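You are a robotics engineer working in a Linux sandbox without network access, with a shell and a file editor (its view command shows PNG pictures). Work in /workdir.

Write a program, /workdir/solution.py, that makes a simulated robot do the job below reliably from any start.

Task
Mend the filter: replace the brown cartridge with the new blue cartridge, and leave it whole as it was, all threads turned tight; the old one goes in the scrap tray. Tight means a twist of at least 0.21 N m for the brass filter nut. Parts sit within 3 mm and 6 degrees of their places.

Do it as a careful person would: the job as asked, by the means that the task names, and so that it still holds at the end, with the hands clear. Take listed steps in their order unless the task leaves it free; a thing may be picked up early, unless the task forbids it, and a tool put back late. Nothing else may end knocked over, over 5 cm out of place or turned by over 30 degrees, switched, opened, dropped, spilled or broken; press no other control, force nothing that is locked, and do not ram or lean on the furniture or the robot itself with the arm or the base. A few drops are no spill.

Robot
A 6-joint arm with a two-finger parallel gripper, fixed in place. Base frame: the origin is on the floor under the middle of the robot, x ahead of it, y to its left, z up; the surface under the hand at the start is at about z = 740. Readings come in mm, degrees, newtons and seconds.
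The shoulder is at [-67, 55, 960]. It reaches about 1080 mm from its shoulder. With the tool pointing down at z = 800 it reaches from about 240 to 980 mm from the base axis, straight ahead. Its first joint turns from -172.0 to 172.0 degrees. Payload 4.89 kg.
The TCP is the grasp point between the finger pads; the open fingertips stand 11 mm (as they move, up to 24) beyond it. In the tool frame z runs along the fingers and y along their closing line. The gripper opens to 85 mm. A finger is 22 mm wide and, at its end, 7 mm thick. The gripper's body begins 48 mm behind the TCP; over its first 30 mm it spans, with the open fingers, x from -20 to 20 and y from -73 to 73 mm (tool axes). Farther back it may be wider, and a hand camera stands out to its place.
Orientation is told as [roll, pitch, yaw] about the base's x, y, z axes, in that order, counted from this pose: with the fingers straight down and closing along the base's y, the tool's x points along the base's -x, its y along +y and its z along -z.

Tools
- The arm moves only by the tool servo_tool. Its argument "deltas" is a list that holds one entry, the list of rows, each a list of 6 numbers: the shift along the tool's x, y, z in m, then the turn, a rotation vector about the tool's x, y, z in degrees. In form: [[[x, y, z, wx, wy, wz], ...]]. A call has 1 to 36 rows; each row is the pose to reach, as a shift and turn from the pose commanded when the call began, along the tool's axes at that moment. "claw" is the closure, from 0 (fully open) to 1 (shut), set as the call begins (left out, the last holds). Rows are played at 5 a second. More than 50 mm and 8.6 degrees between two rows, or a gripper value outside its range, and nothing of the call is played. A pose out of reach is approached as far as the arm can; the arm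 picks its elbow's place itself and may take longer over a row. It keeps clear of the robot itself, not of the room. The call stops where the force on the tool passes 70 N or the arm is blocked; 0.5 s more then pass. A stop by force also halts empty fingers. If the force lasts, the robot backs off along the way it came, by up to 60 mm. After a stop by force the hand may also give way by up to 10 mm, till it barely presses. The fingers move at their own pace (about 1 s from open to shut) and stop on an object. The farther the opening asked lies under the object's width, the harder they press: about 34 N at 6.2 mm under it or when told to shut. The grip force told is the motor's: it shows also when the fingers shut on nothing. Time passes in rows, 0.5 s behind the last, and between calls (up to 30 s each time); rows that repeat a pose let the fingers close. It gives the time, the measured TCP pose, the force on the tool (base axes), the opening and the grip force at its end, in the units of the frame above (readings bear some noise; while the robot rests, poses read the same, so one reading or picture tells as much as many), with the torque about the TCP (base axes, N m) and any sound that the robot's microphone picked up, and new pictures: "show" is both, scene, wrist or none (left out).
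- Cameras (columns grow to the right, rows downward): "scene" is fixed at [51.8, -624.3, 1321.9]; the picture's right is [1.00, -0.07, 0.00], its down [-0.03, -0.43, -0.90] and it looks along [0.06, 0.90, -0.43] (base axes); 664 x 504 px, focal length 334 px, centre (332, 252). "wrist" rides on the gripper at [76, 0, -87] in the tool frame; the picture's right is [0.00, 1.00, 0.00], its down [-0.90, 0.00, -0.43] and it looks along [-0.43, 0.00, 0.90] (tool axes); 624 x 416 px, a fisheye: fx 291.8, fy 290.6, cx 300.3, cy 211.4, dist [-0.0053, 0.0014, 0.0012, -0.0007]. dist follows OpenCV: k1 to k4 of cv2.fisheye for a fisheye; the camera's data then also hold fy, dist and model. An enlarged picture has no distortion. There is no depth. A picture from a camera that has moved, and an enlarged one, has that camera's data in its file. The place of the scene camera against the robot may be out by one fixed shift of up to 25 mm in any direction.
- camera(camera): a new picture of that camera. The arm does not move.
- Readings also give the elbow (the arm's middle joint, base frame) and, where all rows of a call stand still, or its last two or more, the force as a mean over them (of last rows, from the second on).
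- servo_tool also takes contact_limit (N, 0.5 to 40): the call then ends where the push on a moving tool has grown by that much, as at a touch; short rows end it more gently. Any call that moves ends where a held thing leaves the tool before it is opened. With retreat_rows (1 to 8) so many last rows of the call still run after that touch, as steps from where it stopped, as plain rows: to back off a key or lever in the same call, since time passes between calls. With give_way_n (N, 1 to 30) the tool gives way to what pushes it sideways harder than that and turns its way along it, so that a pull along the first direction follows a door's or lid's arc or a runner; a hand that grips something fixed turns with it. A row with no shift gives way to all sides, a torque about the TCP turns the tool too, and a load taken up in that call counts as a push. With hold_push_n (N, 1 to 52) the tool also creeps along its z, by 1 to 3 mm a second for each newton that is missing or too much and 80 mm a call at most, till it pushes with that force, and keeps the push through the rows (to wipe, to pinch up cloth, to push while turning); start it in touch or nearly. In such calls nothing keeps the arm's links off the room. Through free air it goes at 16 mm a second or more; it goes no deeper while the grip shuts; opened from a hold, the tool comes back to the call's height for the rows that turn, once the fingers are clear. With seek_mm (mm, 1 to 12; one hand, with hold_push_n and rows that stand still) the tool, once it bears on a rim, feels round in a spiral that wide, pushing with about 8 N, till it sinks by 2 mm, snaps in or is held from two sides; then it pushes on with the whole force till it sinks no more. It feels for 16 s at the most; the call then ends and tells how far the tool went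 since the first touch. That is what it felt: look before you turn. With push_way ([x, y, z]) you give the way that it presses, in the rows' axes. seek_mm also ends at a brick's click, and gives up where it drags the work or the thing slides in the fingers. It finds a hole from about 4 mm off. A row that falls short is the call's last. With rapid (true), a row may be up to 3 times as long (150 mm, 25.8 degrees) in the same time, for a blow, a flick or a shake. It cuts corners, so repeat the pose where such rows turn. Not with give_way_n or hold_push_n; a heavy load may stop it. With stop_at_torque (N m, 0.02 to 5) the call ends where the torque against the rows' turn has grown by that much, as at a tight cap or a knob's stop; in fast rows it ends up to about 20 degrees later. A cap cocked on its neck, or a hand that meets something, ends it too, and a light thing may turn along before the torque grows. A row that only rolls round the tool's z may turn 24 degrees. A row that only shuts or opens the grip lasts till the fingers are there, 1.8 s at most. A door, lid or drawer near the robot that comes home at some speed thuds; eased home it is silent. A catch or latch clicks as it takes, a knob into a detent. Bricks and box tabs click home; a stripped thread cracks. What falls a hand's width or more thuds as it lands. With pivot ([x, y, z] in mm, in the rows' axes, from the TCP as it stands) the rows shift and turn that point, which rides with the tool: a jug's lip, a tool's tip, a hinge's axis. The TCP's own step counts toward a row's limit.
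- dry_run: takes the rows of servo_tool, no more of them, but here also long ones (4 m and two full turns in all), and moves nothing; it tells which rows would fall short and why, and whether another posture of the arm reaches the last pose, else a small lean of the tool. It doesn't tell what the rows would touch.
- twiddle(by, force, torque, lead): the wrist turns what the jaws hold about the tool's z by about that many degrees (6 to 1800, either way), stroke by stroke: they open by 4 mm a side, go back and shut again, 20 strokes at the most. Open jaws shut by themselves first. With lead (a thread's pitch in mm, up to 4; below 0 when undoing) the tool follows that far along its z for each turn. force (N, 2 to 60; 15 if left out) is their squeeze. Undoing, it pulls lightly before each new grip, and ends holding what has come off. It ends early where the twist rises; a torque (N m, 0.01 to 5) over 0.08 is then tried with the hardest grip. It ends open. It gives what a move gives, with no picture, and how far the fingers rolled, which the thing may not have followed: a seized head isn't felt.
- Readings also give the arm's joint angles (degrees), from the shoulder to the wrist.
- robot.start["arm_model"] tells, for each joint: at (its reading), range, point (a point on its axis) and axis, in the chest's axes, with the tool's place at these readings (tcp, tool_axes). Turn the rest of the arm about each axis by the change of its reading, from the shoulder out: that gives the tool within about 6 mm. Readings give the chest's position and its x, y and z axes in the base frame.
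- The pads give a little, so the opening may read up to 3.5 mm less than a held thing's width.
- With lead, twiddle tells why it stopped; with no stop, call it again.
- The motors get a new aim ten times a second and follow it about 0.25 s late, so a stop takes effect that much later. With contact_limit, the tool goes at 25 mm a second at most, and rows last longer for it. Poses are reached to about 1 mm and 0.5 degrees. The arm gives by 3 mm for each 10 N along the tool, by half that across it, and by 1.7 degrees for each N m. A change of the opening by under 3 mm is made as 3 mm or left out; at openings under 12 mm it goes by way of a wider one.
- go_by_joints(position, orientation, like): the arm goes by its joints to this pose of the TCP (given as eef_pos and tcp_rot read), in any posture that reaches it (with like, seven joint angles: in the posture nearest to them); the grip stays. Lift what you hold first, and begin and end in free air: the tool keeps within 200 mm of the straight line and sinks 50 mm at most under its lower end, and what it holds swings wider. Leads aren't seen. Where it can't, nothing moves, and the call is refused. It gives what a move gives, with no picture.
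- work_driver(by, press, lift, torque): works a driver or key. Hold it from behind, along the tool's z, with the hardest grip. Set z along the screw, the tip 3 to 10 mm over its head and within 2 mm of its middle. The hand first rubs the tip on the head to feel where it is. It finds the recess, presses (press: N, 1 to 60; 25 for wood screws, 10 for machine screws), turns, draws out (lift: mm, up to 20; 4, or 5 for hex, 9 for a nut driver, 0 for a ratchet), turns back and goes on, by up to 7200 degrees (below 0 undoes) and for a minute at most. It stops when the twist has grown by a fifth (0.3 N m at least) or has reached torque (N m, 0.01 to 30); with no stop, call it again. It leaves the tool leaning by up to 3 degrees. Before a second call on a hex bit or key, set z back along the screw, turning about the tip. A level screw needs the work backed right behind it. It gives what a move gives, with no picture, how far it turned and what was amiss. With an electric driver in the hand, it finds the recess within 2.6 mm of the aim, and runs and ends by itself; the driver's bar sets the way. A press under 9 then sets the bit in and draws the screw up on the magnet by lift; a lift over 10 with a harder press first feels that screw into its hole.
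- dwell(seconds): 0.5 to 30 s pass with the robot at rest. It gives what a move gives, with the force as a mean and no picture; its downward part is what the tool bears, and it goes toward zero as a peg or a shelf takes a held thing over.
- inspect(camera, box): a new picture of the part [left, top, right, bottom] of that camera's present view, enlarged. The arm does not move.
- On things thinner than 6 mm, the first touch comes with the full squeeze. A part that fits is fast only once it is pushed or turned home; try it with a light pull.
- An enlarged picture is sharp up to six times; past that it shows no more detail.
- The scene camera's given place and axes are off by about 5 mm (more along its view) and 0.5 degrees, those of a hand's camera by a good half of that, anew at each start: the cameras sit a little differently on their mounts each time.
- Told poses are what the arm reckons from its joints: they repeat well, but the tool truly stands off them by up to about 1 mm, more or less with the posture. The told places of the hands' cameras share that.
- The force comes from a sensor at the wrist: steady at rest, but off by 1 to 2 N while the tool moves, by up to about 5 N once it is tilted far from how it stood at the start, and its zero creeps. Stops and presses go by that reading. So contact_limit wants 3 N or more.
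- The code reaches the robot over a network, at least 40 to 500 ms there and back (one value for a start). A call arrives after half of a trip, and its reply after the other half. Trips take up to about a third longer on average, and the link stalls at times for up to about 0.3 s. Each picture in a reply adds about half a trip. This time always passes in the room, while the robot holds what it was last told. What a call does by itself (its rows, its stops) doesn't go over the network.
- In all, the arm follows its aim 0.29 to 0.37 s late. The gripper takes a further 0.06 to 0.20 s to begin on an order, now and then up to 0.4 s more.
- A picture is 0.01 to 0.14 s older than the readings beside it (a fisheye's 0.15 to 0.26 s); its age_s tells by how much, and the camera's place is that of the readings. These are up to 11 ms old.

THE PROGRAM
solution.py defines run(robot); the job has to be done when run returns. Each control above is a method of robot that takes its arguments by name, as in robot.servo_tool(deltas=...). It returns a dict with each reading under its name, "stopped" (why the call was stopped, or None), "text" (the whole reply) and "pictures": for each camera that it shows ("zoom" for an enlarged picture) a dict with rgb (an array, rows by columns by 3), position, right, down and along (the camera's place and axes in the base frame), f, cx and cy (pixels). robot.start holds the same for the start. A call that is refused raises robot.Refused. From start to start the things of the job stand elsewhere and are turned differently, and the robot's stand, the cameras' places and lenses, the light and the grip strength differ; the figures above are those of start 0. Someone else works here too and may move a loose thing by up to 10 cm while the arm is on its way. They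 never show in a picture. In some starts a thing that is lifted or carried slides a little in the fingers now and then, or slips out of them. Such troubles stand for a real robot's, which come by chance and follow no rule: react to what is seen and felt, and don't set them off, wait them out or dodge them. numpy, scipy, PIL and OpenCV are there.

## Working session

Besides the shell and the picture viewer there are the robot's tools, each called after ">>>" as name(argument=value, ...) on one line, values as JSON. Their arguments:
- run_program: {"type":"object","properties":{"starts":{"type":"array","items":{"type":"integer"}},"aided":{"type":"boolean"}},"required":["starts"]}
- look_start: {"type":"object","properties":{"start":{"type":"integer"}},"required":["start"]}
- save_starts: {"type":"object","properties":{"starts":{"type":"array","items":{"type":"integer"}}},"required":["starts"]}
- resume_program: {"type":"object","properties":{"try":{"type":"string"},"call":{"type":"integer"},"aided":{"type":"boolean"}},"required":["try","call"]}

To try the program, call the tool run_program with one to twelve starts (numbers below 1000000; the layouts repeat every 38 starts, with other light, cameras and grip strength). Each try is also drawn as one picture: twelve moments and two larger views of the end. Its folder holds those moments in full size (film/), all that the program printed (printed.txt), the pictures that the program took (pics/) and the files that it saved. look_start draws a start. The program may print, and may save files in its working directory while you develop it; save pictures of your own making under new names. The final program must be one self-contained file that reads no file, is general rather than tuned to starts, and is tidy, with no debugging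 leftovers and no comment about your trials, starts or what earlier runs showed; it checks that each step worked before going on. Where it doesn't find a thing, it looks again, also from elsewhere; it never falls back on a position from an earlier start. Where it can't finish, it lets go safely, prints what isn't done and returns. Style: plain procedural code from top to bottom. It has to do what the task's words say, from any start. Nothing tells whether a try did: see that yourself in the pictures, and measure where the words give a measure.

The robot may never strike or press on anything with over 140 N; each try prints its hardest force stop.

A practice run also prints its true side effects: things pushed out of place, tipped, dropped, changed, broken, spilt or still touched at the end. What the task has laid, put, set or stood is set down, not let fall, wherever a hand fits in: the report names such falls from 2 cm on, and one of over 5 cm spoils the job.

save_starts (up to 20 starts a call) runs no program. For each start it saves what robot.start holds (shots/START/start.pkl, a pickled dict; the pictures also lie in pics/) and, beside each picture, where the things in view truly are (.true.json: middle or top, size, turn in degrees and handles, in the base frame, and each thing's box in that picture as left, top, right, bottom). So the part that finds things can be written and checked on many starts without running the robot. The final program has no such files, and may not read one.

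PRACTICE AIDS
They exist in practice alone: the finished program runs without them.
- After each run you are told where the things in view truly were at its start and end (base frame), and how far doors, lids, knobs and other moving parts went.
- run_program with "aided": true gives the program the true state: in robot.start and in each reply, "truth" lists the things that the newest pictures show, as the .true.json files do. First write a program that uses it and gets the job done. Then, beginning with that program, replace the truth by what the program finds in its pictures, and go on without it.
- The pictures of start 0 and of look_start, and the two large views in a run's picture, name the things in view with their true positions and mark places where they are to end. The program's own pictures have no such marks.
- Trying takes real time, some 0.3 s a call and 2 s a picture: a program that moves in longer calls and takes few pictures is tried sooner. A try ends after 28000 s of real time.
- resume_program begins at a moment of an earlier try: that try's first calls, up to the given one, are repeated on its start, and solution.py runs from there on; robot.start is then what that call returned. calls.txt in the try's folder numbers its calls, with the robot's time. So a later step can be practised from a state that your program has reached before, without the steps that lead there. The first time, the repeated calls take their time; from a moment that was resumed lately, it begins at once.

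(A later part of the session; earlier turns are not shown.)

View /workdir/dev/m1.png

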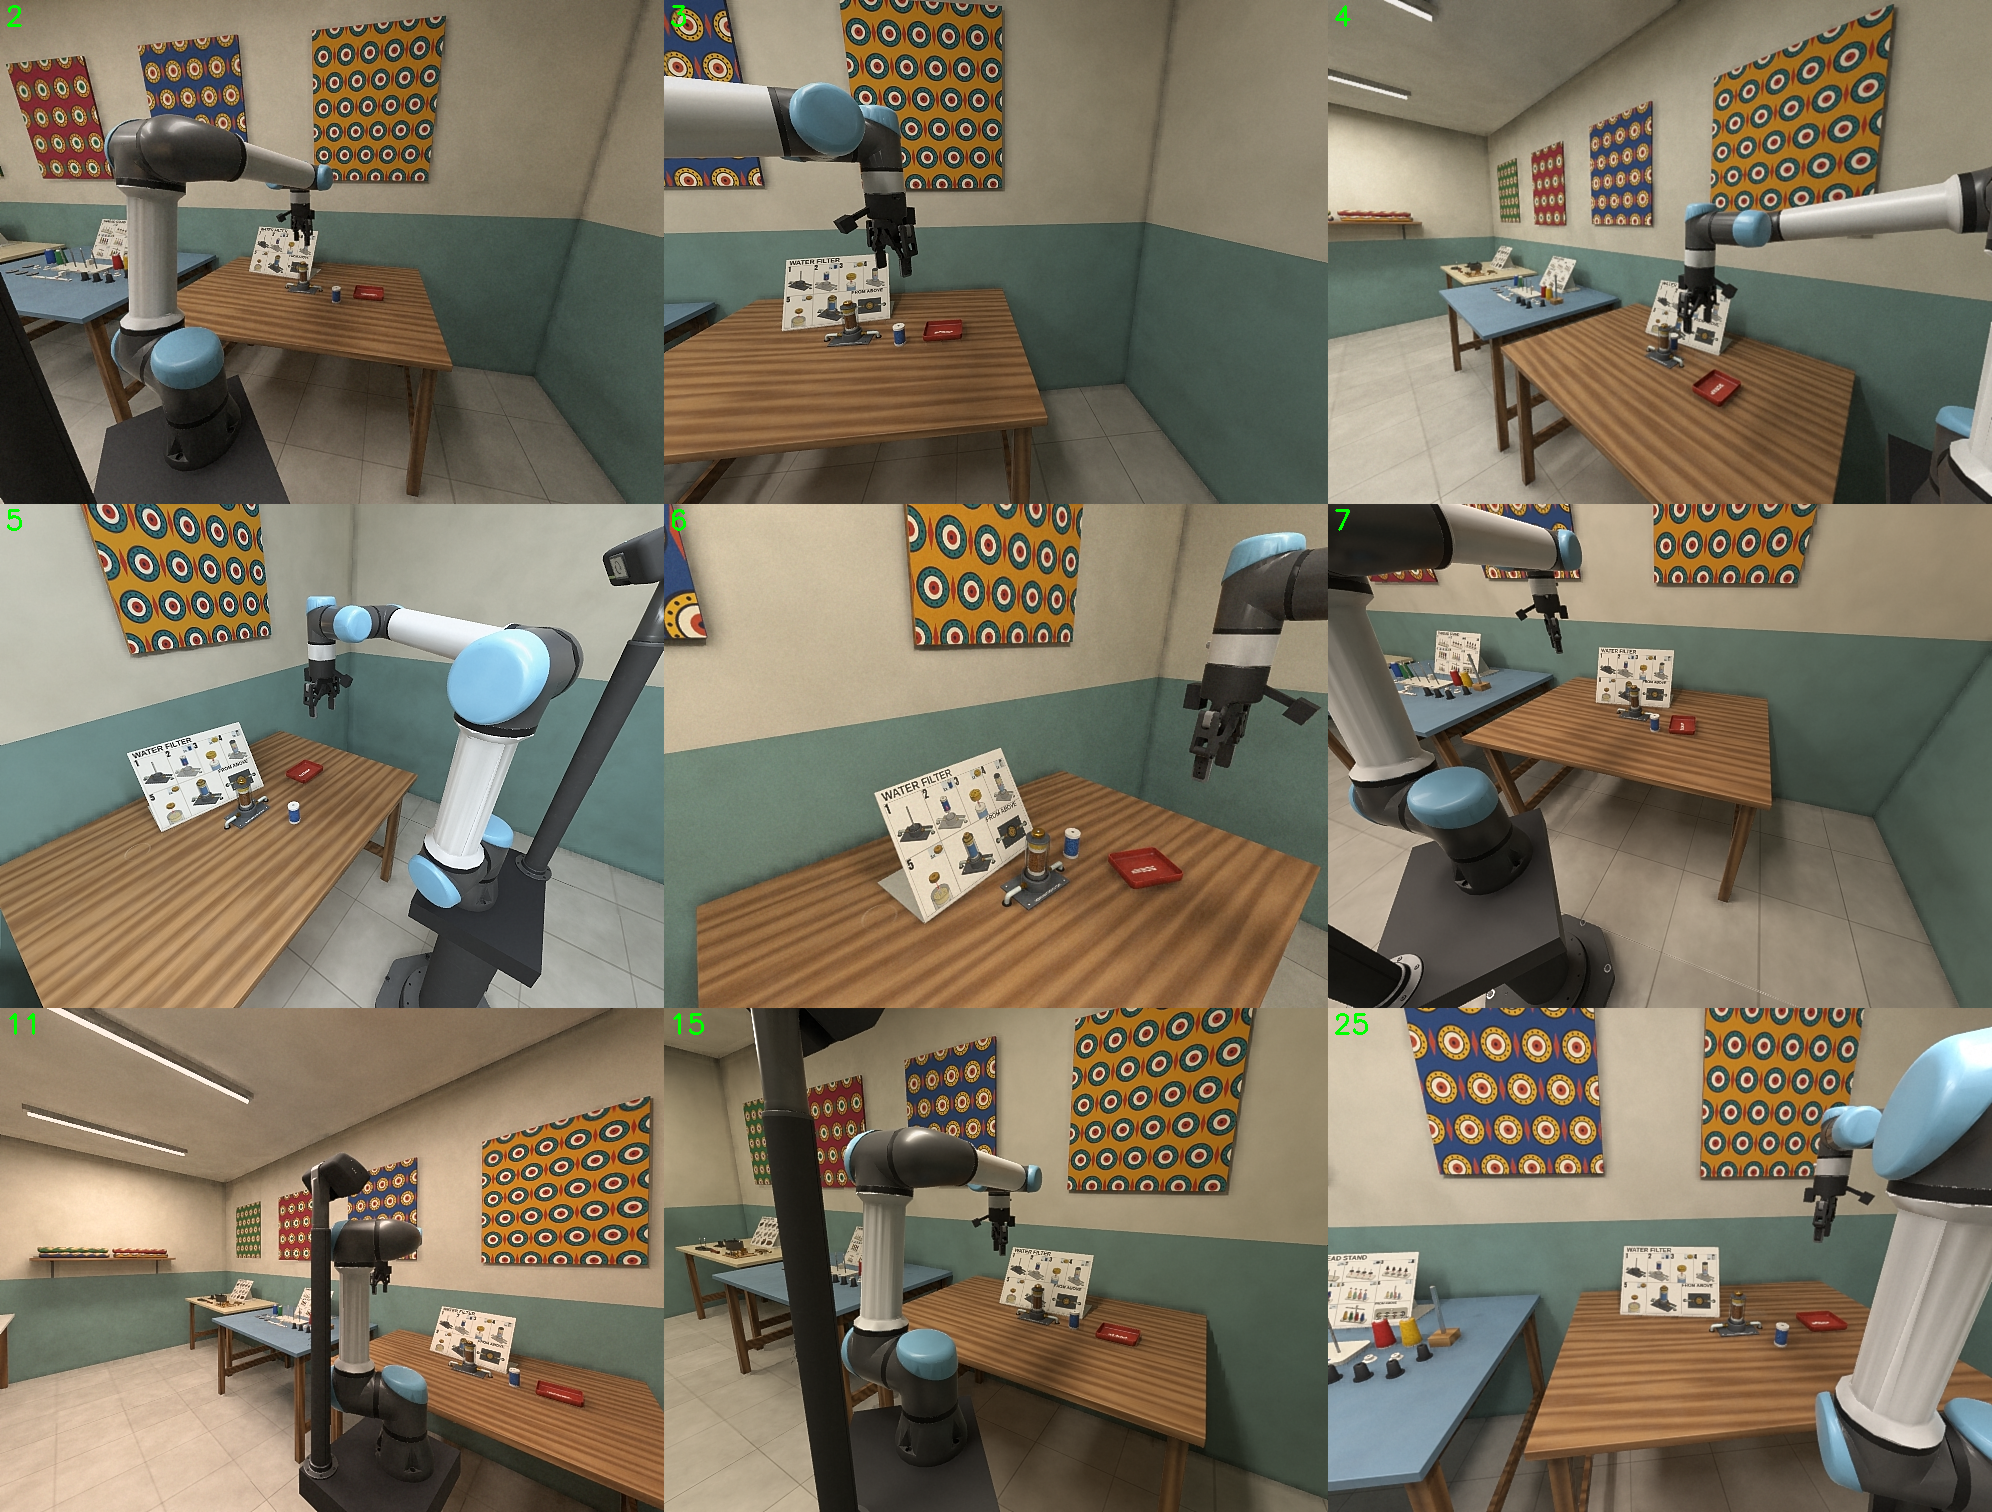

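View /workdir/dev/m2.png

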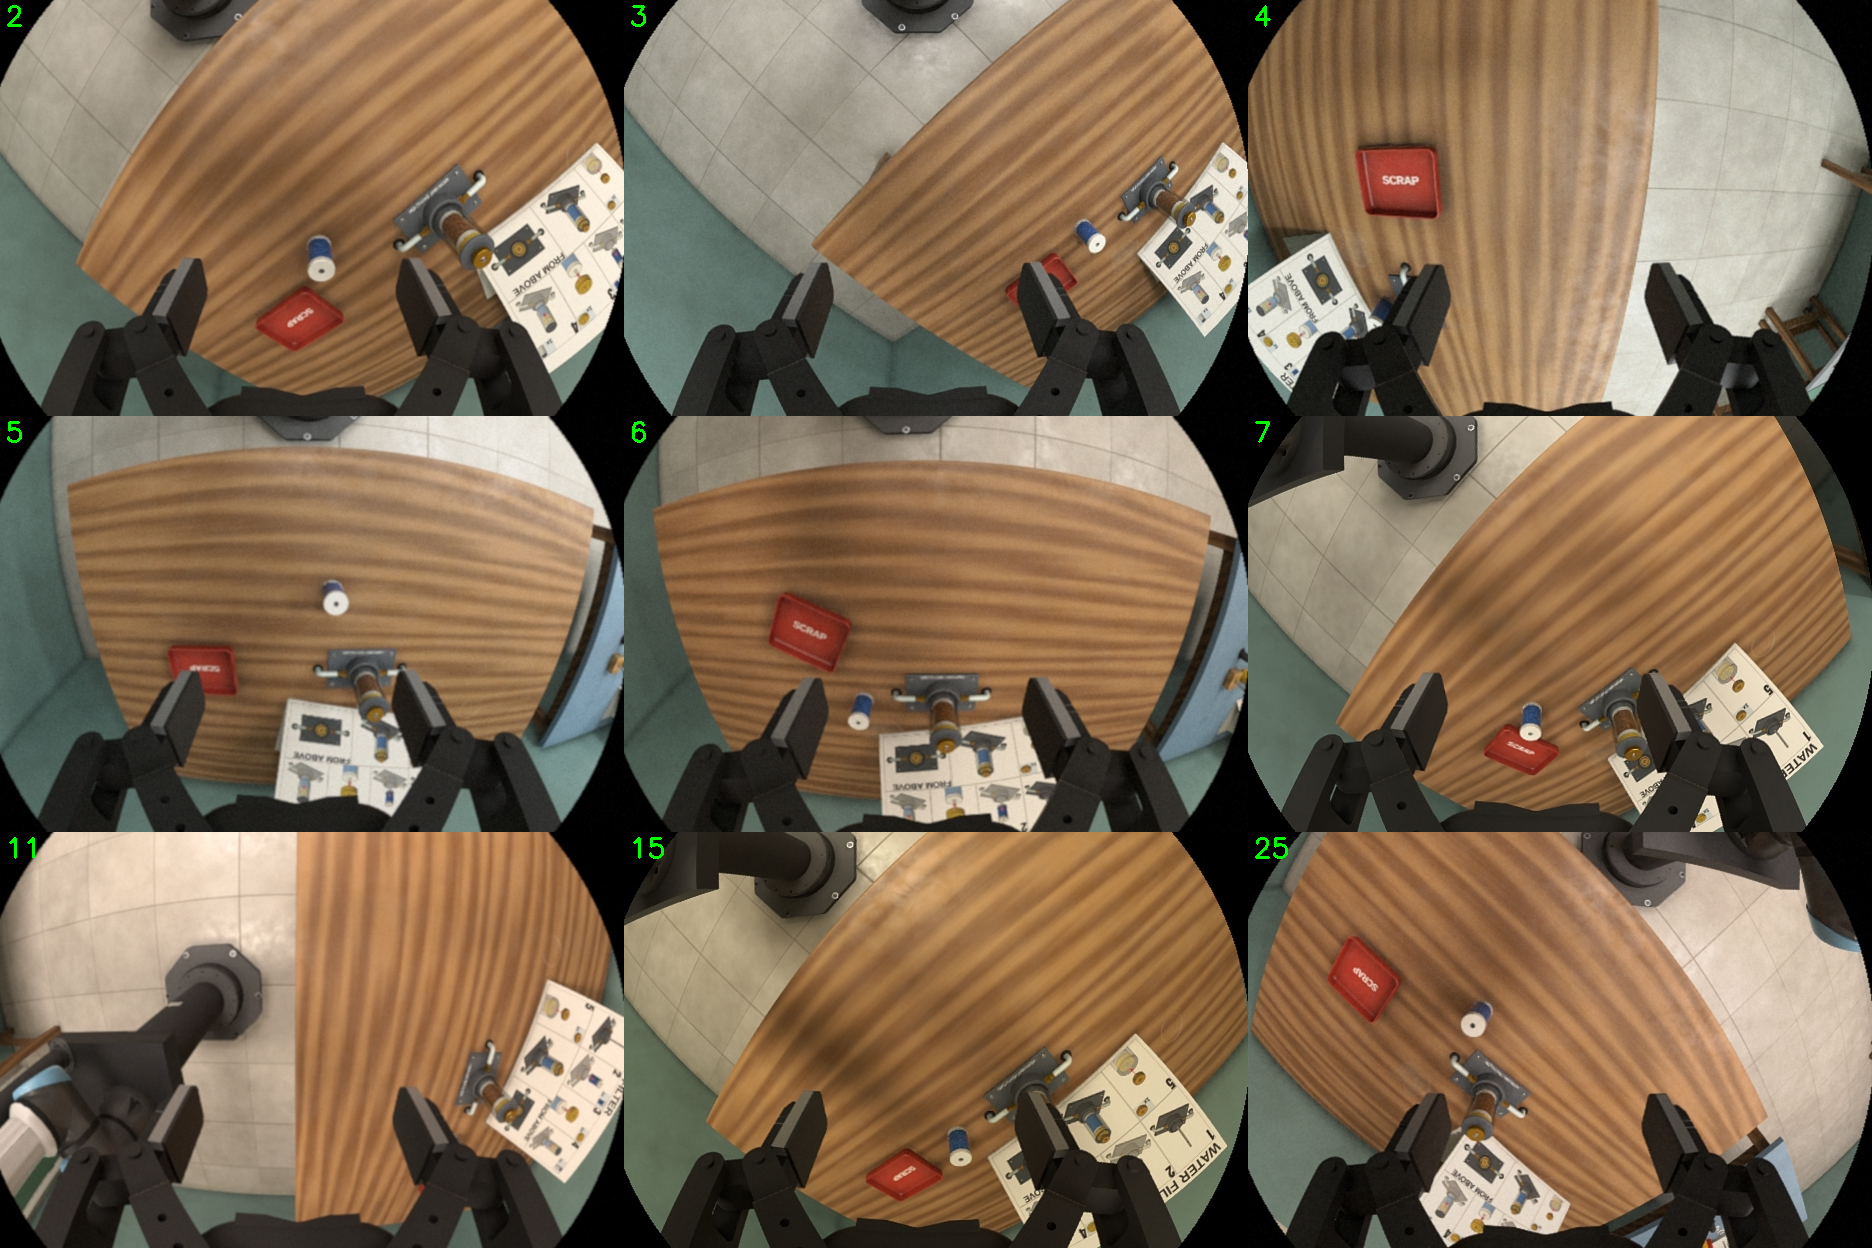

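```bash
cd /workdir; cat > dev/lib.py <<'E'
import numpy as np, cv2
from scipy.spatial.transform import Rotation as Rot
R0 = np.diag([-1.0, 1.0, -1.0])
np.set_printoptions(precision=2, suppress=True)
S = {}
def pose(r):
    return np.array(r["eef_pos"], float), Rot.from_euler("xyz", r["tcp_rot"], degrees=True).as_matrix() @ R0
def ori(yaw, pitch=0):
    return Rot.from_euler("xyz", [0, pitch, yaw], degrees=True).as_matrix() @ R0
def note(r, tag=""):
    S["r"] = r
    print(tag, "t", r["time"], "p", r["eef_pos"], r["tcp_rot"], "F", r["wrist_force"], "T", r["wrist_torque"], "gap", r["finger_gap"], r["grasp_force"], "STOP", r["stopped"])
    extra=[l for l in r["text"].split("\n") if l.split(":")[0] not in ("time","eef_pos","tcp_rot","wrist_force","wrist_torque","finger_gap","grasp_force","joint angles","elbow","chest position","chest axes")]
    if extra: print("     ", extra)
    return r
def move(robot, p, R=None, step=40, turn=8, tag="move", **kw):
    p0, Ra = pose(S["r"])
    if R is None: R = Ra
    d = Ra.T @ (np.array(p, float) - p0)
    w = Rot.from_matrix(Ra.T @ R).as_rotvec(degrees=True)
    n = int(max(1, np.ceil(np.linalg.norm(d) / step), np.ceil(np.linalg.norm(w) / turn)))
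    if n > 34:
        f = 34 / n
        rows = [list(d * f * k / 34 / 1000) + list(w * f * k / 34) for k in range(1, 35)]
        note(robot.servo_tool(deltas=[rows], **kw), tag)
        return move(robot, p, R, step, turn, tag, **kw)
    rows = [list(d * k / n / 1000) + list(w * k / n) for k in range(1, n + 1)]
    rows += [rows[-1]] * 2
    return note(robot.servo_tool(deltas=[rows], **kw), tag)
def project(pic, P):
    q = (np.atleast_2d(P) - pic["position"]) @ np.array([pic["right"], pic["down"], pic["along"]]).T
    if pic.get("model") == "fisheye":
        r = np.hypot(q[:, 0], q[:, 1]); t = np.arctan2(r, q[:, 2]); k = pic["dist"]
        td = t * (1 + k[0] * t**2 + k[1] * t**4 + k[2] * t**6 + k[3] * t**8)
        s = td / np.maximum(r, 1e-9)
        return np.c_[pic["cx"] + pic["f"] * q[:, 0] * s, pic["cy"] + pic["fy"] * q[:, 1] * s]
    return np.c_[pic["cx"] + pic["f"] * q[:, 0] / q[:, 2], pic["cy"] + pic.get("fy",pic["f"]) * q[:, 1] / q[:, 2]]
def zoom_at(robot, cam, pic, P, half):
    u, v = project(pic, P)[0]
    return robot.inspect(camera=cam, box=[int(u - half*1.3), int(v - half), int(u + half*1.3), int(v + half)])
E
cat dev/lib.py > solution.py; cat >> solution.py <<'E'
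def run(robot):
    note(robot.start)
    print(robot.start["truth"])
    F = np.array([735., 0, 830])
    sc = robot.start["pictures"]["scene"]
    z=robot.inspect(camera="scene", box=[225,160,365,310]); print({k:v for k,v in z["pictures"]["zoom"].items() if k!="rgb"}, z["pictures"]["zoom"]["rgb"].shape, z["text"])
    r = move(robot, [620, 0, 1020], ori(0, -20), show="wrist")
    robot.inspect(camera="wrist", box=[150,100,450,330])
    r = move(robot, [600, 0, 850], ori(0, -50), show="wrist")
    z=zoom_at(robot, "wrist", r["pictures"]["wrist"], F, 110); print({k:v for k,v in z["pictures"]["zoom"].items() if k!="rgb"}, z["pictures"]["zoom"]["rgb"].shape, z["text"])
    r = move(robot, [735, 0, 960], ori(0, 0), show="both")
    zoom_at(robot, "wrist", r["pictures"]["wrist"], [735,0,890], 60)
    r = move(robot, [760, 40, 1050], ori(0, -15), show="wrist")
    robot.inspect(camera="wrist", box=[130,60,470,330])
E
```

```text
(no output)
```

>>> run_program(starts=[1], aided=true)

```text
start 1: the program ran to its end; ended at 9 s after 9 calls; force stops 0; side effects: none; picture: runs/004_start1/film.png
truly, at the start (base frame, mm): blue cartridge middle [653.0, -146.0, 777.0], turned 44.0 degrees; strainer disc middle [735.0, 0.0, 867.0], turned -90.0 degrees; clear filter bowl middle [735.0, 0.0, 828.0], turned -90.0 degrees; brass filter nut middle [735.0, 0.0, 888.0], turned -90.0 degrees; brown cartridge middle [735.0, 0.0, 822.0], turned -90.0 degrees; scrap top [735.0, -350.0, 744.0], turned -90.0 degrees
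truly, at the end (base frame, mm): blue cartridge middle [653.0, -146.0, 777.0], turned 44.0 degrees; strainer disc middle [735.0, 0.0, 867.0], turned -90.0 degrees; clear filter bowl middle [735.0, 0.0, 828.0], turned -90.0 degrees; brass filter nut middle [735.0, 0.0, 888.0], turned -90.0 degrees; brown cartridge middle [735.0, 0.0, 822.0], turned -90.0 degrees; scrap top [735.0, -350.0, 744.0], turned -90.0 degrees; leaflet middle [959.0, 73.0, 873.0], turned -106.0 degrees
 t 0.0 p [557.3, -57.3, 1090.6] [0.0, 0.0, 0.1] F [0.0, 0.0, 0.0] T [0.0, 0.0, 0.0] gap 85.0 0.0 STOP None
[{'name': 'blue cartridge', 'centre': [653.0, -146.0, 777.0], 'size': [42.0, 42.0, 75.0], 'yaw': 44.0, 'tilt': 0, 'foot_top_z': [740.0, 815.0]}, {'name': 'strainer disc', 'centre': [735.0, 0.0, 867.0], 'size': [44.0, 44.0, 16.0], 'yaw': -90.0, 'tilt': 0, 'foot_top_z': [859.0, 875.0]}, {'name': 'clear filter bowl', 'centre': [735.0, 0.0, 828.0], 'size': [58.0, 57.0, 105.0], 'yaw': -90.0, 'tilt': 0, 'foot_top_z': [776.0, 881.0]}, {'name': 'brass filter nut', 'centre': [735.0, 0.0, 888.0], 'size': [32.0, 30.0, 15.0], 'yaw': -90.0, 'tilt': 0, 'foot_top_z': [881.0, 896.0]}, {'name': 'brown cartridge', 'centre': [735.0, 0.0, 822.0], 'size': [42.0, 42.0, 75.0], 'yaw': -90.0, 'tilt': 0, 'foot_top_z': [784.0, 859.0]}, {'name': 'scrap', 'top': [735.0, -350.0, 744.0], 'size': [144.0, 114.0], 'yaw': -90.0}]
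{'position': array([ 241.2, -488.3, 1318.9]), 'right': array([ 0.48, -0.88,  0.  ]), 'down': array([-0.47, -0.26, -0.85]), 'along': array([ 0.74,  0.41, -0.53]), 'f': 1043.0, 'cx': 456.3, 'cy': 309.1, 'age_s': 0.084} (504, 664, 3) 3.36 times; it has an f, cx and cy of its own
move t 1.8 p [619.7, 0.3, 1020.2] [0.0, -19.9, 0.0] F [-1.3, -0.9, -0.6] T [0.1, -0.16, 0.05] gap 85.0 0.1 STOP None
      ['mean force: [-0.4, -0.62, -0.31]', "joints allow a turn about the tool's z of: [190.0, -160.0]"]
move t 4.1 p [600.8, -0.6, 850.2] [0.1, -50.0, -0.3] F [-2.2, -1.9, -1.2] T [0.12, -0.22, 0.23] gap 85.0 0.2 STOP None
      ['mean force: [-2.84, -1.78, -0.08]', "joints allow a turn about the tool's z of: [190.0, -160.0]"]
{'position': array([485.7,  -0.6, 847.6]), 'right': array([0., 1., 0.]), 'down': array([ 0.25, -0.  ,  0.97]), 'along': array([ 0.97, -0.  , -0.25]), 'f': 512.9, 'cx': 309.9, 'cy': 189.7, 'age_s': 0.174} (624, 624, 3) 1.76 times; it has an f, cx and cy of its own
move t 6.8 p [734.9, 0.4, 959.5] [-0.1, 0.1, 0.1] F [-0.2, 0.2, -0.1] T [-0.03, -0.02, -0.01] gap 85.0 0.0 STOP None
      ['mean force: [-0.13, 0.05, 0.08]', "joints allow a turn about the tool's z of: [180.0, -160.0]"]
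move t 8.8 p [759.1, 40.1, 1050.9] [0.3, -15.2, 0.0] F [-1.0, -0.7, -0.5] T [0.07, -0.14, 0.02] gap 85.0 0.0 STOP None
      ['mean force: [-0.78, -0.28, -0.18]', "joints allow a turn about the tool's z of: [180.0, -160.0]"]
```

```bash
cd /workdir; ls -R runs/004_start1; cat runs/004_start1/calls.txt | cut -c1-200
```

```text
runs/004_start1:
calls.txt
film
film.png
pics
printed.txt
solution.py

runs/004_start1/film:
00_0s.png
01_0s.png
02_0s.png
03_7s.png
04_7s.png
05_7s.png
06_7s.png
07_7s.png
08_7s.png
09_9s.png
10_9s.png
11_9s.png

runs/004_start1/pics:
000_scene.json
000_scene.png
000_wrist.json
000_wrist.png
001_zoom.json
001_zoom.png
002_wrist.json
002_wrist.png
003_zoom.json
003_zoom.png
004_wrist.json
004_wrist.png
005_zoom.json
005_zoom.png
006_scene.json
006_scene.png
006_wrist.json
006_wrist.png
007_zoom.json
007_zoom.png
008_wrist.json
008_wrist.png
009_zoom.json
009_zoom.png
1 0.1 s inspect
2 1.8 s servo_tool
3 2.0 s inspect
4 4.1 s servo_tool
5 4.3 s inspect
6 6.8 s servo_tool
7 7.0 s inspect
8 8.8 s servo_tool
9 8.9 s inspect
```

View /workdir/runs/004_start1/pics/009_zoom.png

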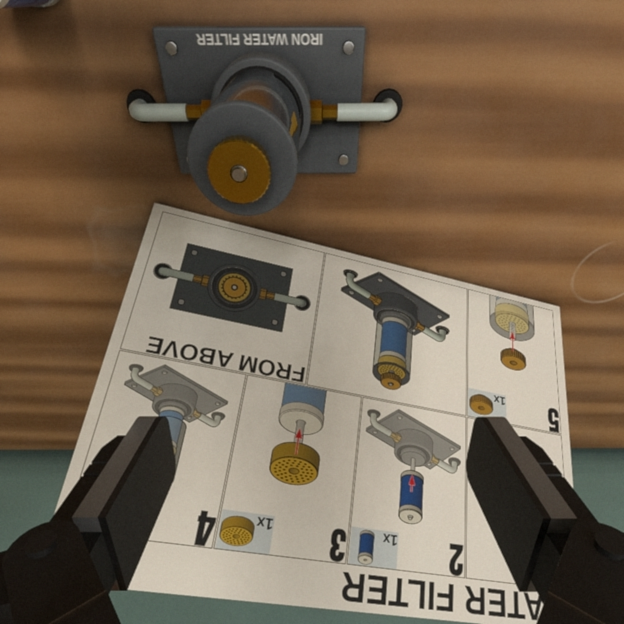

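View /workdir/runs/004_start1/pics/005_zoom.png

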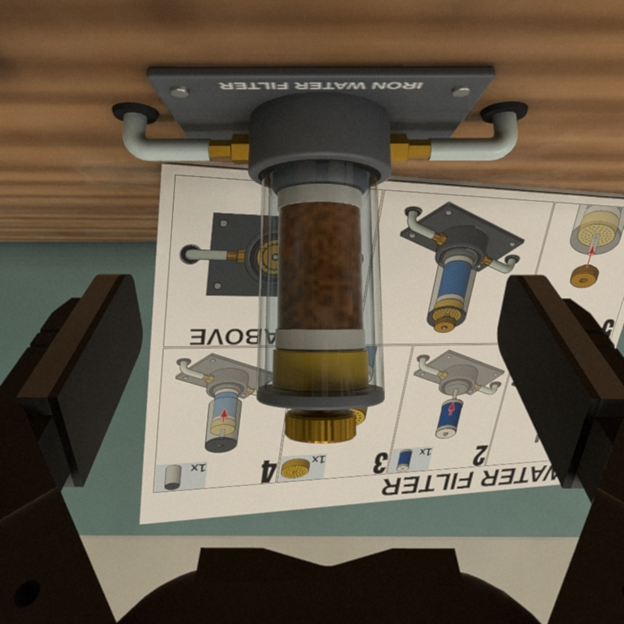

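View /workdir/runs/004_start1/pics/007_zoom.png

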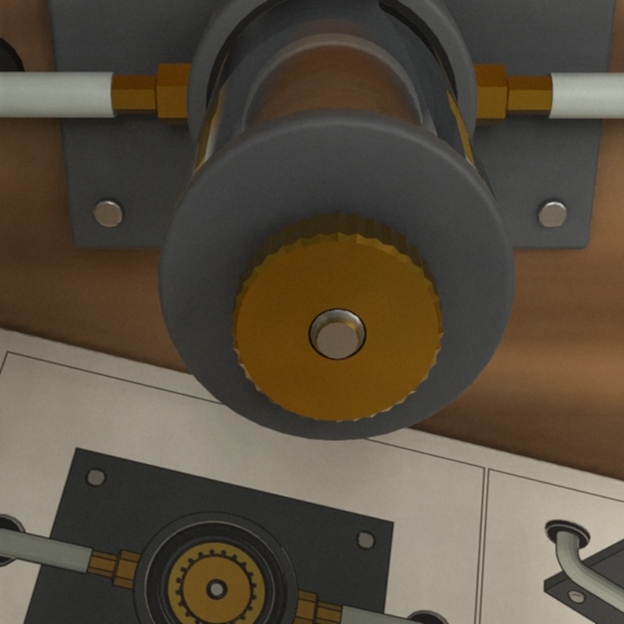

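View /workdir/runs/004_start1/pics/001_zoom.png

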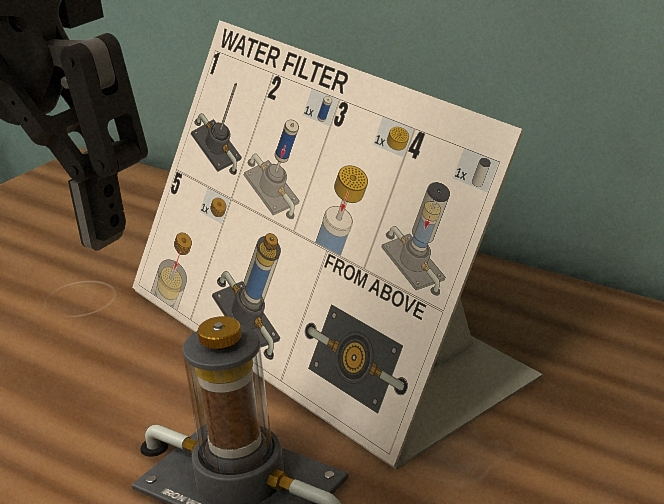

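```bash
cd /workdir; cat dev/lib.py > solution.py; cat >> solution.py <<'E'
def grip(robot, claw, n=6, **kw):
    return note(robot.servo_tool(deltas=[[[0]*6]*n], claw=claw, **kw), "grip")
def tr(r):
    print([(t["name"], t.get("centre"), t.get("yaw"), t.get("tilt")) for t in r.get("truth", [])])
def run(robot):
    note(robot.start)
    r = move(robot, [735, 0, 940], ori(0, 0), claw=0.45)
    r = move(robot, [735, 0, 907], ori(0, 0), step=10, show="wrist")
    r = grip(robot, 0.72, show="wrist")
    r = grip(robot, 0.45)
    r = move(robot, [735, 0, 907], ori(90, 0))
    r = grip(robot, 0.72, show="wrist")
    r = grip(robot, 0.45)
    r = move(robot, [735, 0, 907], ori(0, 0))
    for k in range(8):
        r = note(robot.twiddle(by=-360, force=20, torque=1.0, lead=-1.0), "twiddle")
        r = robot.camera(camera="wrist"); tr(r)
        if S["r"]["finger_gap"] < 31: break
    zoom_at(robot, "wrist", r["pictures"]["wrist"], [735,0,890], 60)
E
```

```text
(no output)
```

>>> run_program(starts=[1], aided=true)

```text
start 1: the program ran to its end; ended at 362 s after 25 calls; force stops 0; side effects: none; picture: runs/005_start1/film.png
truly, at the start (base frame, mm): blue cartridge middle [653.0, -146.0, 777.0], turned 44.0 degrees; strainer disc middle [735.0, 0.0, 867.0], turned -90.0 degrees; clear filter bowl middle [735.0, 0.0, 828.0], turned -90.0 degrees; brass filter nut middle [735.0, 0.0, 888.0], turned -90.0 degrees; brown cartridge middle [735.0, 0.0, 822.0], turned -90.0 degrees; scrap top [735.0, -350.0, 744.0], turned -90.0 degrees
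truly, at the end (base frame, mm): blue cartridge middle [653.0, -146.0, 777.0], turned 44.0 degrees; strainer disc middle [735.0, 0.0, 867.0], turned -90.0 degrees; clear filter bowl middle [735.0, 0.0, 828.0], turned -90.0 degrees; brass filter nut middle [735.0, 0.0, 896.0], turned -3.0 degrees; brown cartridge middle [735.0, 0.0, 822.0], turned -90.0 degrees; scrap top [735.0, -350.0, 744.0], turned -90.0 degrees; leaflet middle [959.0, 73.0, 873.0], turned -106.0 degrees; scrap tray middle [735.0, -350.0, 752.0], turned -90.0 degrees
, -90.0, 0), ('scrap', None, -90.0, None), ('leaflet', [959.0, 73.0, 873.0], -106.0, 0), ('scrap tray', [735.0, -350.0, 752.0], -90.0, 0)]
twiddle t 216.6 p [734.9, 1.4, 911.6] [-2.0, 0.1, -0.1] F [0.5, 0.0, -0.4] T [0.01, 0.08, 0.0] gap 47.6 0.0 STOP None
      ['mean force: [0.62, -0.09, -0.56]', 'fingers rolled: -360.0', 'strokes: 4']
[('blue cartridge', [653.0, -146.0, 777.0], 44.0, 0), ('strainer disc', [735.0, 0.0, 867.0], -90.0, 0), ('clear filter bowl', [735.0, 0.0, 828.0], -90.0, 0), ('brass filter nut', [735.0, 0.0, 895.0], -92.0, 0), ('brown cartridge', [735.0, 0.0, 822.0], -90.0, 0), ('scrap', None, -90.0, None), ('leaflet', [959.0, 73.0, 873.0], -106.0, 0), ('scrap tray', [735.0, -350.0, 752.0], -90.0, 0)]
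twiddle t 257.8 p [734.5, 1.1, 913.5] [-1.7, 0.1, -0.4] F [0.3, -0.1, -0.5] T [0.02, 0.06, 0.0] gap 47.6 0.0 STOP None
      ['mean force: [0.31, -0.1, -0.46]', 'fingers rolled: -360.0', 'strokes: 4']
[('blue cartridge', [653.0, -146.0, 777.0], 44.0, 0), ('strainer disc', [735.0, 0.0, 867.0], -90.0, 0), ('clear filter bowl', [735.0, 0.0, 828.0], -90.0, 0), ('brass filter nut', [735.0, 0.0, 896.0], -93.0, 0), ('brown cartridge', [735.0, 0.0, 822.0], -90.0, 0), ('scrap', None, -90.0, None), ('leaflet', [959.0, 73.0, 873.0], -106.0, 0), ('scrap tray', [735.0, -350.0, 752.0], -90.0, 0)]
twiddle t 309.9 p [735.1, 1.0, 915.9] [-0.9, -0.3, -1.0] F [0.6, -0.5, -0.2] T [0.07, 0.09, 0.0] gap 48.0 0.1 STOP None
      ['mean force: [0.75, -0.83, -0.38]', 'fingers rolled: -360.0', 'strokes: 6']
[('blue cartridge', [653.0, -146.0, 777.0], 44.0, 0), ('strainer disc', [735.0, 0.0, 867.0], -90.0, 0), ('clear filter bowl', [735.0, 0.0, 828.0], -90.0, 0), ('brass filter nut', [735.0, 0.0, 896.0], 160.0, 0), ('brown cartridge', [735.0, 0.0, 822.0], -90.0, 0), ('scrap', None, -90.0, None), ('leaflet', [959.0, 73.0, 873.0], -106.0, 0), ('scrap tray', [735.0, -350.0, 752.0], -90.0, 0)]
twiddle t 361.9 p [735.0, 1.1, 918.0] [-0.8, -0.1, -1.8] F [1.0, -0.5, 0.1] T [0.07, 0.15, 0.0] gap 47.6 0.1 STOP None
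      ['mean force: [0.75, -0.52, 0.18]', 'fingers rolled: -360.0', 'strokes: 6']
[('blue cartridge', [653.0, -146.0, 777.0], 44.0, 0), ('strainer disc', [735.0, 0.0, 867.0], -90.0, 0), ('clear filter bowl', [735.0, 0.0, 828.0], -90.0, 0), ('brass filter nut', [735.0, 0.0, 896.0], -3.0, 0), ('brown cartridge', [735.0, 0.0, 822.0], -90.0, 0), ('scrap', None, -90.0, None), ('leaflet', [959.0, 73.0, 873.0], -106.0, 0), ('scrap tray', [735.0, -350.0, 752.0], -90.0, 0)]
```

```bash
cd /workdir; sed -e "s/\[('blue.*\(('brass[^)]*)\).*/\1/" runs/005_start1/printed.txt | cut -c1-260
```

```text
 t 0.0 p [557.3, -57.3, 1090.6] [0.0, 0.0, 0.1] F [0.0, 0.0, 0.0] T [0.0, 0.0, 0.0] gap 85.0 0.0 STOP None
move t 2.3 p [734.8, -0.1, 940.3] [0.0, 0.0, 0.1] F [0.1, -0.1, 0.0] T [0.01, 0.01, 0.0] gap 47.2 0.0 STOP None
      ['mean force: [0.9, -0.13, -0.3]', "joints allow a turn about the tool's z of: [180.0, -160.0]"]
move t 4.2 p [735.0, -0.3, 907.0] [0.0, 0.0, 0.1] F [-0.2, -0.2, 0.2] T [0.04, -0.03, 0.0] gap 47.2 0.1 STOP None
      ['mean force: [0.16, -0.2, 0.16]', "joints allow a turn about the tool's z of: [180.0, -160.0]"]
grip t 6.7 p [735.0, 0.9, 907.0] [0.2, 0.0, 0.1] F [-1.6, 2.1, 0.1] T [0.03, -0.05, 0.01] gap 32.0 34.7 STOP None
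      ['mean force: [-0.96, 2.09, 0.42]', "joints allow a turn about the tool's z of: [180.0, -160.0]"]
grip t 9.0 p [735.5, -0.2, 907.3] [0.2, 0.0, 0.1] F [-0.5, 0.0, 0.1] T [0.01, -0.08, 0.0] gap 46.8 0.2 STOP None
      ['mean force: [-0.48, 0.19, 0.02]', "joints allow a turn about the tool's z of: [180.0, -160.0]"]
move t 12.5 p [734.5, -0.2, 906.7] [-0.1, 0.0, 89.5] F [-0.1, 0.4, 0.2] T [-0.06, -0.02, -0.01] gap 46.8 0.1 STOP None
      ['mean force: [0.02, 0.22, 0.03]', "joints allow a turn about the tool's z of: [270.0, -70.0]"]
grip t 14.8 p [734.9, -0.2, 906.8] [-0.1, 0.0, 89.7] F [0.0, 0.0, -0.1] T [0.02, 0.01, 0.06] gap 30.4 28.4 STOP None
      ['mean force: [0.6, 0.12, -0.1]', "joints allow a turn about the tool's z of: [270.0, -70.0]"]
grip t 17.2 p [734.9, -0.2, 906.8] [-0.1, 0.0, 89.6] F [0.2, 0.3, 0.0] T [-0.05, 0.03, 0.0] gap 46.4 0.0 STOP None
      ['mean force: [0.27, 0.02, -0.18]', "joints allow a turn about the tool's z of: [270.0, -70.0]"]
move t 20.8 p [734.6, -0.0, 906.4] [0.0, 0.3, 0.3] F [0.5, -0.1, -0.2] T [0.02, 0.07, -0.01] gap 46.4 0.0 STOP None
      ['mean force: [0.26, -0.13, -0.03]', "joints allow a turn about the tool's z of: [180.0, -160.0]"]
twiddle t 59.0 p [734.8, 1.0, 907.9] [-0.5, 0.4, 0.1] F [0.4, -0.1, -0.3] T [0.01, 0.06, 0.0] gap 47.6 0.0 STOP None
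      ['mean force: [0.3, -0.12, -0.12]', 'fingers rolled: -360.0', 'strokes: 4']
('brass filter nut', [735.0, 0.0, 890.0], -91.0, 0)
twiddle t 97.4 p [734.6, 1.3, 908.7] [-1.0, 0.5, 0.1] F [0.6, 0.1, -0.4] T [0.0, 0.09, -0.01] gap 47.6 0.1 STOP None
      ['mean force: [0.54, -0.23, -0.26]', 'fingers rolled: -360.0', 'strokes: 4']
('brass filter nut', [735.0, 0.0, 891.0], -91.0, 0)
twiddle t 136.4 p [735.4, 1.4, 910.1] [-1.7, 0.5, 0.0] F [0.0, 0.2, -0.2] T [-0.03, 0.0, 0.0] gap 47.6 0.1 STOP None
      ['mean force: [0.23, 0.2, -0.2]', 'fingers rolled: -360.0', 'strokes: 4']
('brass filter nut', [735.0, 0.0, 892.0], -91.0, 0)
twiddle t 175.4 p [735.8, 1.6, 910.8] [-2.4, 0.3, 0.0] F [0.3, -0.8, -0.3] T [0.11, 0.05, 0.0] gap 47.6 0.1 STOP None
      ['mean force: [0.18, -0.36, -0.28]', 'fingers rolled: -360.0', 'strokes: 4']
('brass filter nut', [735.0, 0.0, 893.0], -92.0, 0)
twiddle t 216.6 p [734.9, 1.4, 911.6] [-2.0, 0.1, -0.1] F [0.5, 0.0, -0.4] T [0.01, 0.08, 0.0] gap 47.6 0.0 STOP None
      ['mean force: [0.62, -0.09, -0.56]', 'fingers rolled: -360.0', 'strokes: 4']
('brass filter nut', [735.0, 0.0, 895.0], -92.0, 0)
twiddle t 257.8 p [734.5, 1.1, 913.5] [-1.7, 0.1, -0.4] F [0.3, -0.1, -0.5] T [0.02, 0.06, 0.0] gap 47.6 0.0 STOP None
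      ['mean force: [0.31, -0.1, -0.46]', 'fingers rolled: -360.0', 'strokes: 4']
('brass filter nut', [735.0, 0.0, 896.0], -93.0, 0)
twiddle t 309.9 p [735.1, 1.0, 915.9] [-0.9, -0.3, -1.0] F [0.6, -0.5, -0.2] T [0.07, 0.09, 0.0] gap 48.0 0.1 STOP None
      ['mean force: [0.75, -0.83, -0.38]', 'fingers rolled: -360.0', 'strokes: 6']
('brass filter nut', [735.0, 0.0, 896.0], 160.0, 0)
twiddle t 361.9 p [735.0, 1.1, 918.0] [-0.8, -0.1, -1.8] F [1.0, -0.5, 0.1] T [0.07, 0.15, 0.0] gap 47.6 0.1 STOP None
      ['mean force: [0.75, -0.52, 0.18]', 'fingers rolled: -360.0', 'strokes: 6']
('brass filter nut', [735.0, 0.0, 896.0], -3.0, 0)
```

```bash
cd /workdir; cat > dev/lib.py <<'E'
import numpy as np, cv2
from scipy.spatial.transform import Rotation as Rot
R0 = np.diag([-1.0, 1.0, -1.0])
np.set_printoptions(precision=2, suppress=True)
S = {}
def pose(r):
    return np.array(r["eef_pos"], float), Rot.from_euler("xyz", r["tcp_rot"], degrees=True).as_matrix() @ R0
def ori(yaw, pitch=0):
    return Rot.from_euler("xyz", [0, pitch, yaw], degrees=True).as_matrix() @ R0
def note(r, tag="", cmd=None):
    S["r"] = r
    p,R=pose(r)
    S["cmd"] = cmd if cmd is not None and not r["stopped"] else (p,R)
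    e=p-S["cmd"][0]; w=Rot.from_matrix(R@S["cmd"][1].T).as_rotvec(degrees=True)
    print(tag, "t", r["time"], "p", r["eef_pos"], r["tcp_rot"], "e",e,w, "F", r.get("mean force",r["wrist_force"]), "T", r["wrist_torque"], "gap", r["finger_gap"], r["grasp_force"], "STOP "+str(r["stopped"]) if r["stopped"] else "")
    extra=[l for l in r["text"].split("\n") if l.split(":")[0] not in ("time","eef_pos","tcp_rot","wrist_force","wrist_torque","finger_gap","grasp_force","joint angles","elbow","chest position","chest axes","mean force","joints allow a turn about the tool's z of")]
    if extra: print("     ", extra)
    return r
def move(robot, p, R=None, step=40, turn=8, tag="move", hold=2, **kw):
    p0, Ra = S["cmd"]
    if R is None: R = Ra
    p=np.array(p,float)
    d = Ra.T @ (p - p0)
    w = Rot.from_matrix(Ra.T @ R).as_rotvec(degrees=True)
    n = int(max(1, np.ceil(np.linalg.norm(d) / step), np.ceil(np.linalg.norm(w) / turn)))
    if n > 33:
        f = 33 / n
        rows = [list(d * f * k / 33 / 1000) + list(w * f * k / 33) for k in range(1, 34)]
        r=note(robot.servo_tool(deltas=[rows], **kw), tag, (p0+(p-p0)*f, Ra@Rot.from_rotvec(w*f,degrees=True).as_matrix()))
        if r["stopped"]: return r
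        return move(robot, p, R, step, turn, tag, hold, **kw)
    rows = [list(d * k / n / 1000) + list(w * k / n) for k in range(1, n + 1)]
    rows += [rows[-1]] * hold
    return note(robot.servo_tool(deltas=[rows], **kw), tag, (p,R))
def roll(robot, by, dz=0, step=20, **kw):
    p0, Ra = S["cmd"]
    n=int(np.ceil(abs(by)/step))
    rows=[[0,0,dz*k/n/1000,0,0,by*k/n] for k in range(1,n+1)]
    rows += [rows[-1]] * 2
    return note(robot.servo_tool(deltas=[rows], **kw), "roll", (p0+Ra[:,2]*dz,Ra@Rot.from_rotvec([0,0,by],degrees=True).as_matrix()))
def grip(robot, gap, n=3, **kw):
    return note(robot.servo_tool(deltas=[[[0]*6]*n], claw=float(np.clip(1-gap/85,0,1)), **kw), "grip", S["cmd"])
def tr(r, *names):
    print("      truth", [(t["name"][:8], t.get("centre"), t.get("yaw"), t.get("tilt")) for t in r.get("truth", []) if any(n in t["name"] for n in names)])
def project(pic, P):
    q = (np.atleast_2d(P) - pic["position"]) @ np.array([pic["right"], pic["down"], pic["along"]]).T
    if pic.get("model") == "fisheye":
        r = np.hypot(q[:, 0], q[:, 1]); t = np.arctan2(r, q[:, 2]); k = pic["dist"]
        td = t * (1 + k[0] * t**2 + k[1] * t**4 + k[2] * t**6 + k[3] * t**8)
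        s = td / np.maximum(r, 1e-9)
        return np.c_[pic["cx"] + pic["f"] * q[:, 0] * s, pic["cy"] + pic["fy"] * q[:, 1] * s]
    return np.c_[pic["cx"] + pic["f"] * q[:, 0] / q[:, 2], pic["cy"] + pic.get("fy",pic["f"]) * q[:, 1] / q[:, 2]]
def zoom_at(robot, cam, pic, P, half):
    u, v = project(pic, P)[0]
    h,w=pic["rgb"].shape[:2]
    u=np.clip(u,half,w-half); v=np.clip(v,half,h-half)
    return robot.inspect(camera=cam, box=[int(u - half), int(v - half), int(u + half), int(v + half)])
E
cat dev/lib.py > solution.py; cat >> solution.py <<'E'
def run(robot):
    note(robot.start)
    sc = robot.start["pictures"]["scene"]
    r = move(robot, [735, 0, 940], ori(0, 0), claw=0.45)
    r = move(robot, [735, 0, 907], ori(0, 0), step=10)
    roll(robot, 150)
    z=907
    for k in range(8):
        grip(robot, 24)
        roll(robot, -150); 
        roll(robot, -150); 
        p,R=S["cmd"]
        r=move(robot, p+[0,0,2], R, step=1)
        r=move(robot, p+[0,0,4], R, step=1)
        if r["mean force"][2]>-2: break
        r=move(robot, p+[0,0,1.04], R, step=2)
        grip(robot, 42)
        roll(robot, 300)
    r=move(robot, p+[0,0,30], R, step=5, contact_limit=8)
    roll(robot,150, show="wrist")
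    r=S["r"]; tr(r,"nut")
    zoom_at(robot, "wrist", r["pictures"]["wrist"], np.array(r["eef_pos"])-[0,0,25], 60)
    zoom_at(robot, "scene", sc, [735,0,900], 42)
E
```

```text
(no output)
```

>>> run_program(starts=[1], aided=true)

```text
start 1: the program ran to its end; ended at 146 s after 68 calls; force stops 0; side effects: wf nut is still touched; picture: runs/006_start1/film.png
truly, at the start (base frame, mm): blue cartridge middle [653.0, -146.0, 777.0], turned 44.0 degrees; strainer disc middle [735.0, 0.0, 867.0], turned -90.0 degrees; clear filter bowl middle [735.0, 0.0, 828.0], turned -90.0 degrees; brass filter nut middle [735.0, 0.0, 888.0], turned -90.0 degrees; brown cartridge middle [735.0, 0.0, 822.0], turned -90.0 degrees; scrap top [735.0, -350.0, 744.0], turned -90.0 degrees
truly, at the end (base frame, mm): blue cartridge middle [653.0, -146.0, 777.0], turned 44.0 degrees; strainer disc middle [735.0, 0.0, 867.0], turned -90.0 degrees; clear filter bowl middle [735.0, 0.0, 828.0], turned -90.0 degrees; brass filter nut middle [735.0, -1.0, 926.0], turned -1.0 degrees; brown cartridge middle [735.0, 0.0, 822.0], turned -90.0 degrees; scrap top [735.0, -350.0, 744.0], turned -90.0 degrees; leaflet middle [959.0, 73.0, 873.0], turned -106.0 degrees; scrap tray middle [735.0, -350.0, 752.0], turned -90.0 degrees
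gap 42.5 0.1 
roll t 112.8 p [735.5, -0.4, 913.3] [0.0, -0.1, -150.2] e [ 0.5  -0.4   0.06] [-0.05  0.09 -0.2 ] F [0.39, -0.14, -0.24] T [0.01, 0.05, -0.01] gap 42.5 0.0 
grip t 114.5 p [735.0, 0.7, 913.2] [-0.3, -0.1, -150.2] e [ 0.    0.7  -0.04] [ 0.21  0.24 -0.2 ] F [-1.04, 1.66, 0.26] T [0.03, 0.06, -0.02] gap 31.6 35.3 
roll t 117.2 p [735.1, 0.7, 913.6] [0.0, 0.1, 0.2] e [0.1  0.7  0.36] [-0.   0.1  0.2] F [1.19, 3.8, 1.57] T [0.12, 0.1, -0.03] gap 31.6 34.5 
roll t 119.9 p [735.0, 0.9, 914.1] [0.1, -0.2, 149.9] e [0.   0.9  0.86] [ 0.01  0.22 -0.1 ] F [-1.75, 2.64, 1.97] T [0.02, 0.05, -0.04] gap 31.6 34.5 
move t 121.4 p [735.1, 0.9, 914.1] [0.1, -0.3, 149.9] e [ 0.1   0.9  -1.14] [ 0.06  0.31 -0.1 ] F [-0.61, 2.45, -2.17] T [0.04, 0.09, -0.03] gap 31.6 34.3 
move t 122.8 p [735.1, 0.9, 914.1] [0.1, -0.4, 150.0] e [ 0.1   0.9  -3.14] [0.11 0.4  0.  ] F [0.12, 2.32, -6.54] T [0.07, 0.08, 0.01] gap 31.6 34.9 
move t 124.3 p [735.1, 0.9, 914.1] [0.1, -0.4, 149.9] e [ 0.1   0.9  -0.18] [ 0.11  0.4  -0.1 ] F [-1.12, 2.59, -0.54] T [0.12, 0.1, -0.01] gap 31.6 34.1 
grip t 126.0 p [735.3, 0.3, 914.1] [0.3, 0.1, 149.9] e [ 0.3   0.3  -0.18] [-0.31  0.06 -0.1 ] F [0.14, 0.76, -0.32] T [-0.02, 0.08, 0.0] gap 42.5 0.1 
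roll t 130.1 p [735.1, -0.1, 913.8] [-0.1, -0.1, -149.9] e [ 0.1  -0.1  -0.48] [0.04 0.14 0.1 ] F [0.62, -0.19, -0.07] T [0.05, 0.06, 0.01] gap 42.5 0.1 
grip t 132.0 p [734.7, 0.7, 913.9] [-0.3, -0.1, -149.9] e [-0.3   0.7  -0.38] [0.21 0.24 0.1 ] F [-0.87, 1.74, 0.37] T [0.03, 0.03, -0.01] gap 30.4 28.2 
roll t 134.7 p [735.0, 0.5, 914.2] [0.2, 0.0, 0.1] e [ 0.    0.5  -0.08] [0.2 0.  0.1] F [1.87, 1.74, -0.18] T [0.02, 0.01, 0.0] gap 30.4 28.1 
roll t 137.4 p [734.9, 0.6, 914.2] [-0.1, -0.2, 150.1] e [-0.1   0.6  -0.08] [0.19 0.12 0.1 ] F [-1.19, 2.58, 0.18] T [0.09, 0.08, 0.0] gap 30.4 27.5 
move t 138.9 p [734.8, 0.6, 915.8] [-0.1, -0.2, 150.1] e [-0.2   0.6  -0.48] [0.19 0.12 0.1 ] F [-0.78, 2.78, -1.23] T [0.1, 0.1, 0.0] gap 30.4 28.0 
move t 140.4 p [735.0, 0.5, 917.0] [-0.1, -0.2, 150.1] e [ 0.    0.5  -1.28] [0.19 0.12 0.1 ] F [-0.38, 2.31, -1.55] T [0.1, 0.11, 0.0] gap 30.4 27.4 
move t 142.7 p [734.7, -0.4, 944.0] [-0.1, -0.1, 149.8] e [-0.3  -0.4  -0.28] [ 0.14  0.04 -0.2 ] F [0.26, -0.1, -1.46] T [0.02, 0.03, 0.0] gap 30.4 27.5 
roll t 145.4 p [734.8, -0.5, 943.9] [0.1, 0.0, 0.2] e [-0.2  -0.5  -0.38] [0.1 0.  0.2] F [0.42, -0.32, -0.94] T [0.06, 0.03, 0.0] gap 30.4 27.7 
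      truth [('brass fi', [735.0, -1.0, 926.0], -1.0, 0)]
```

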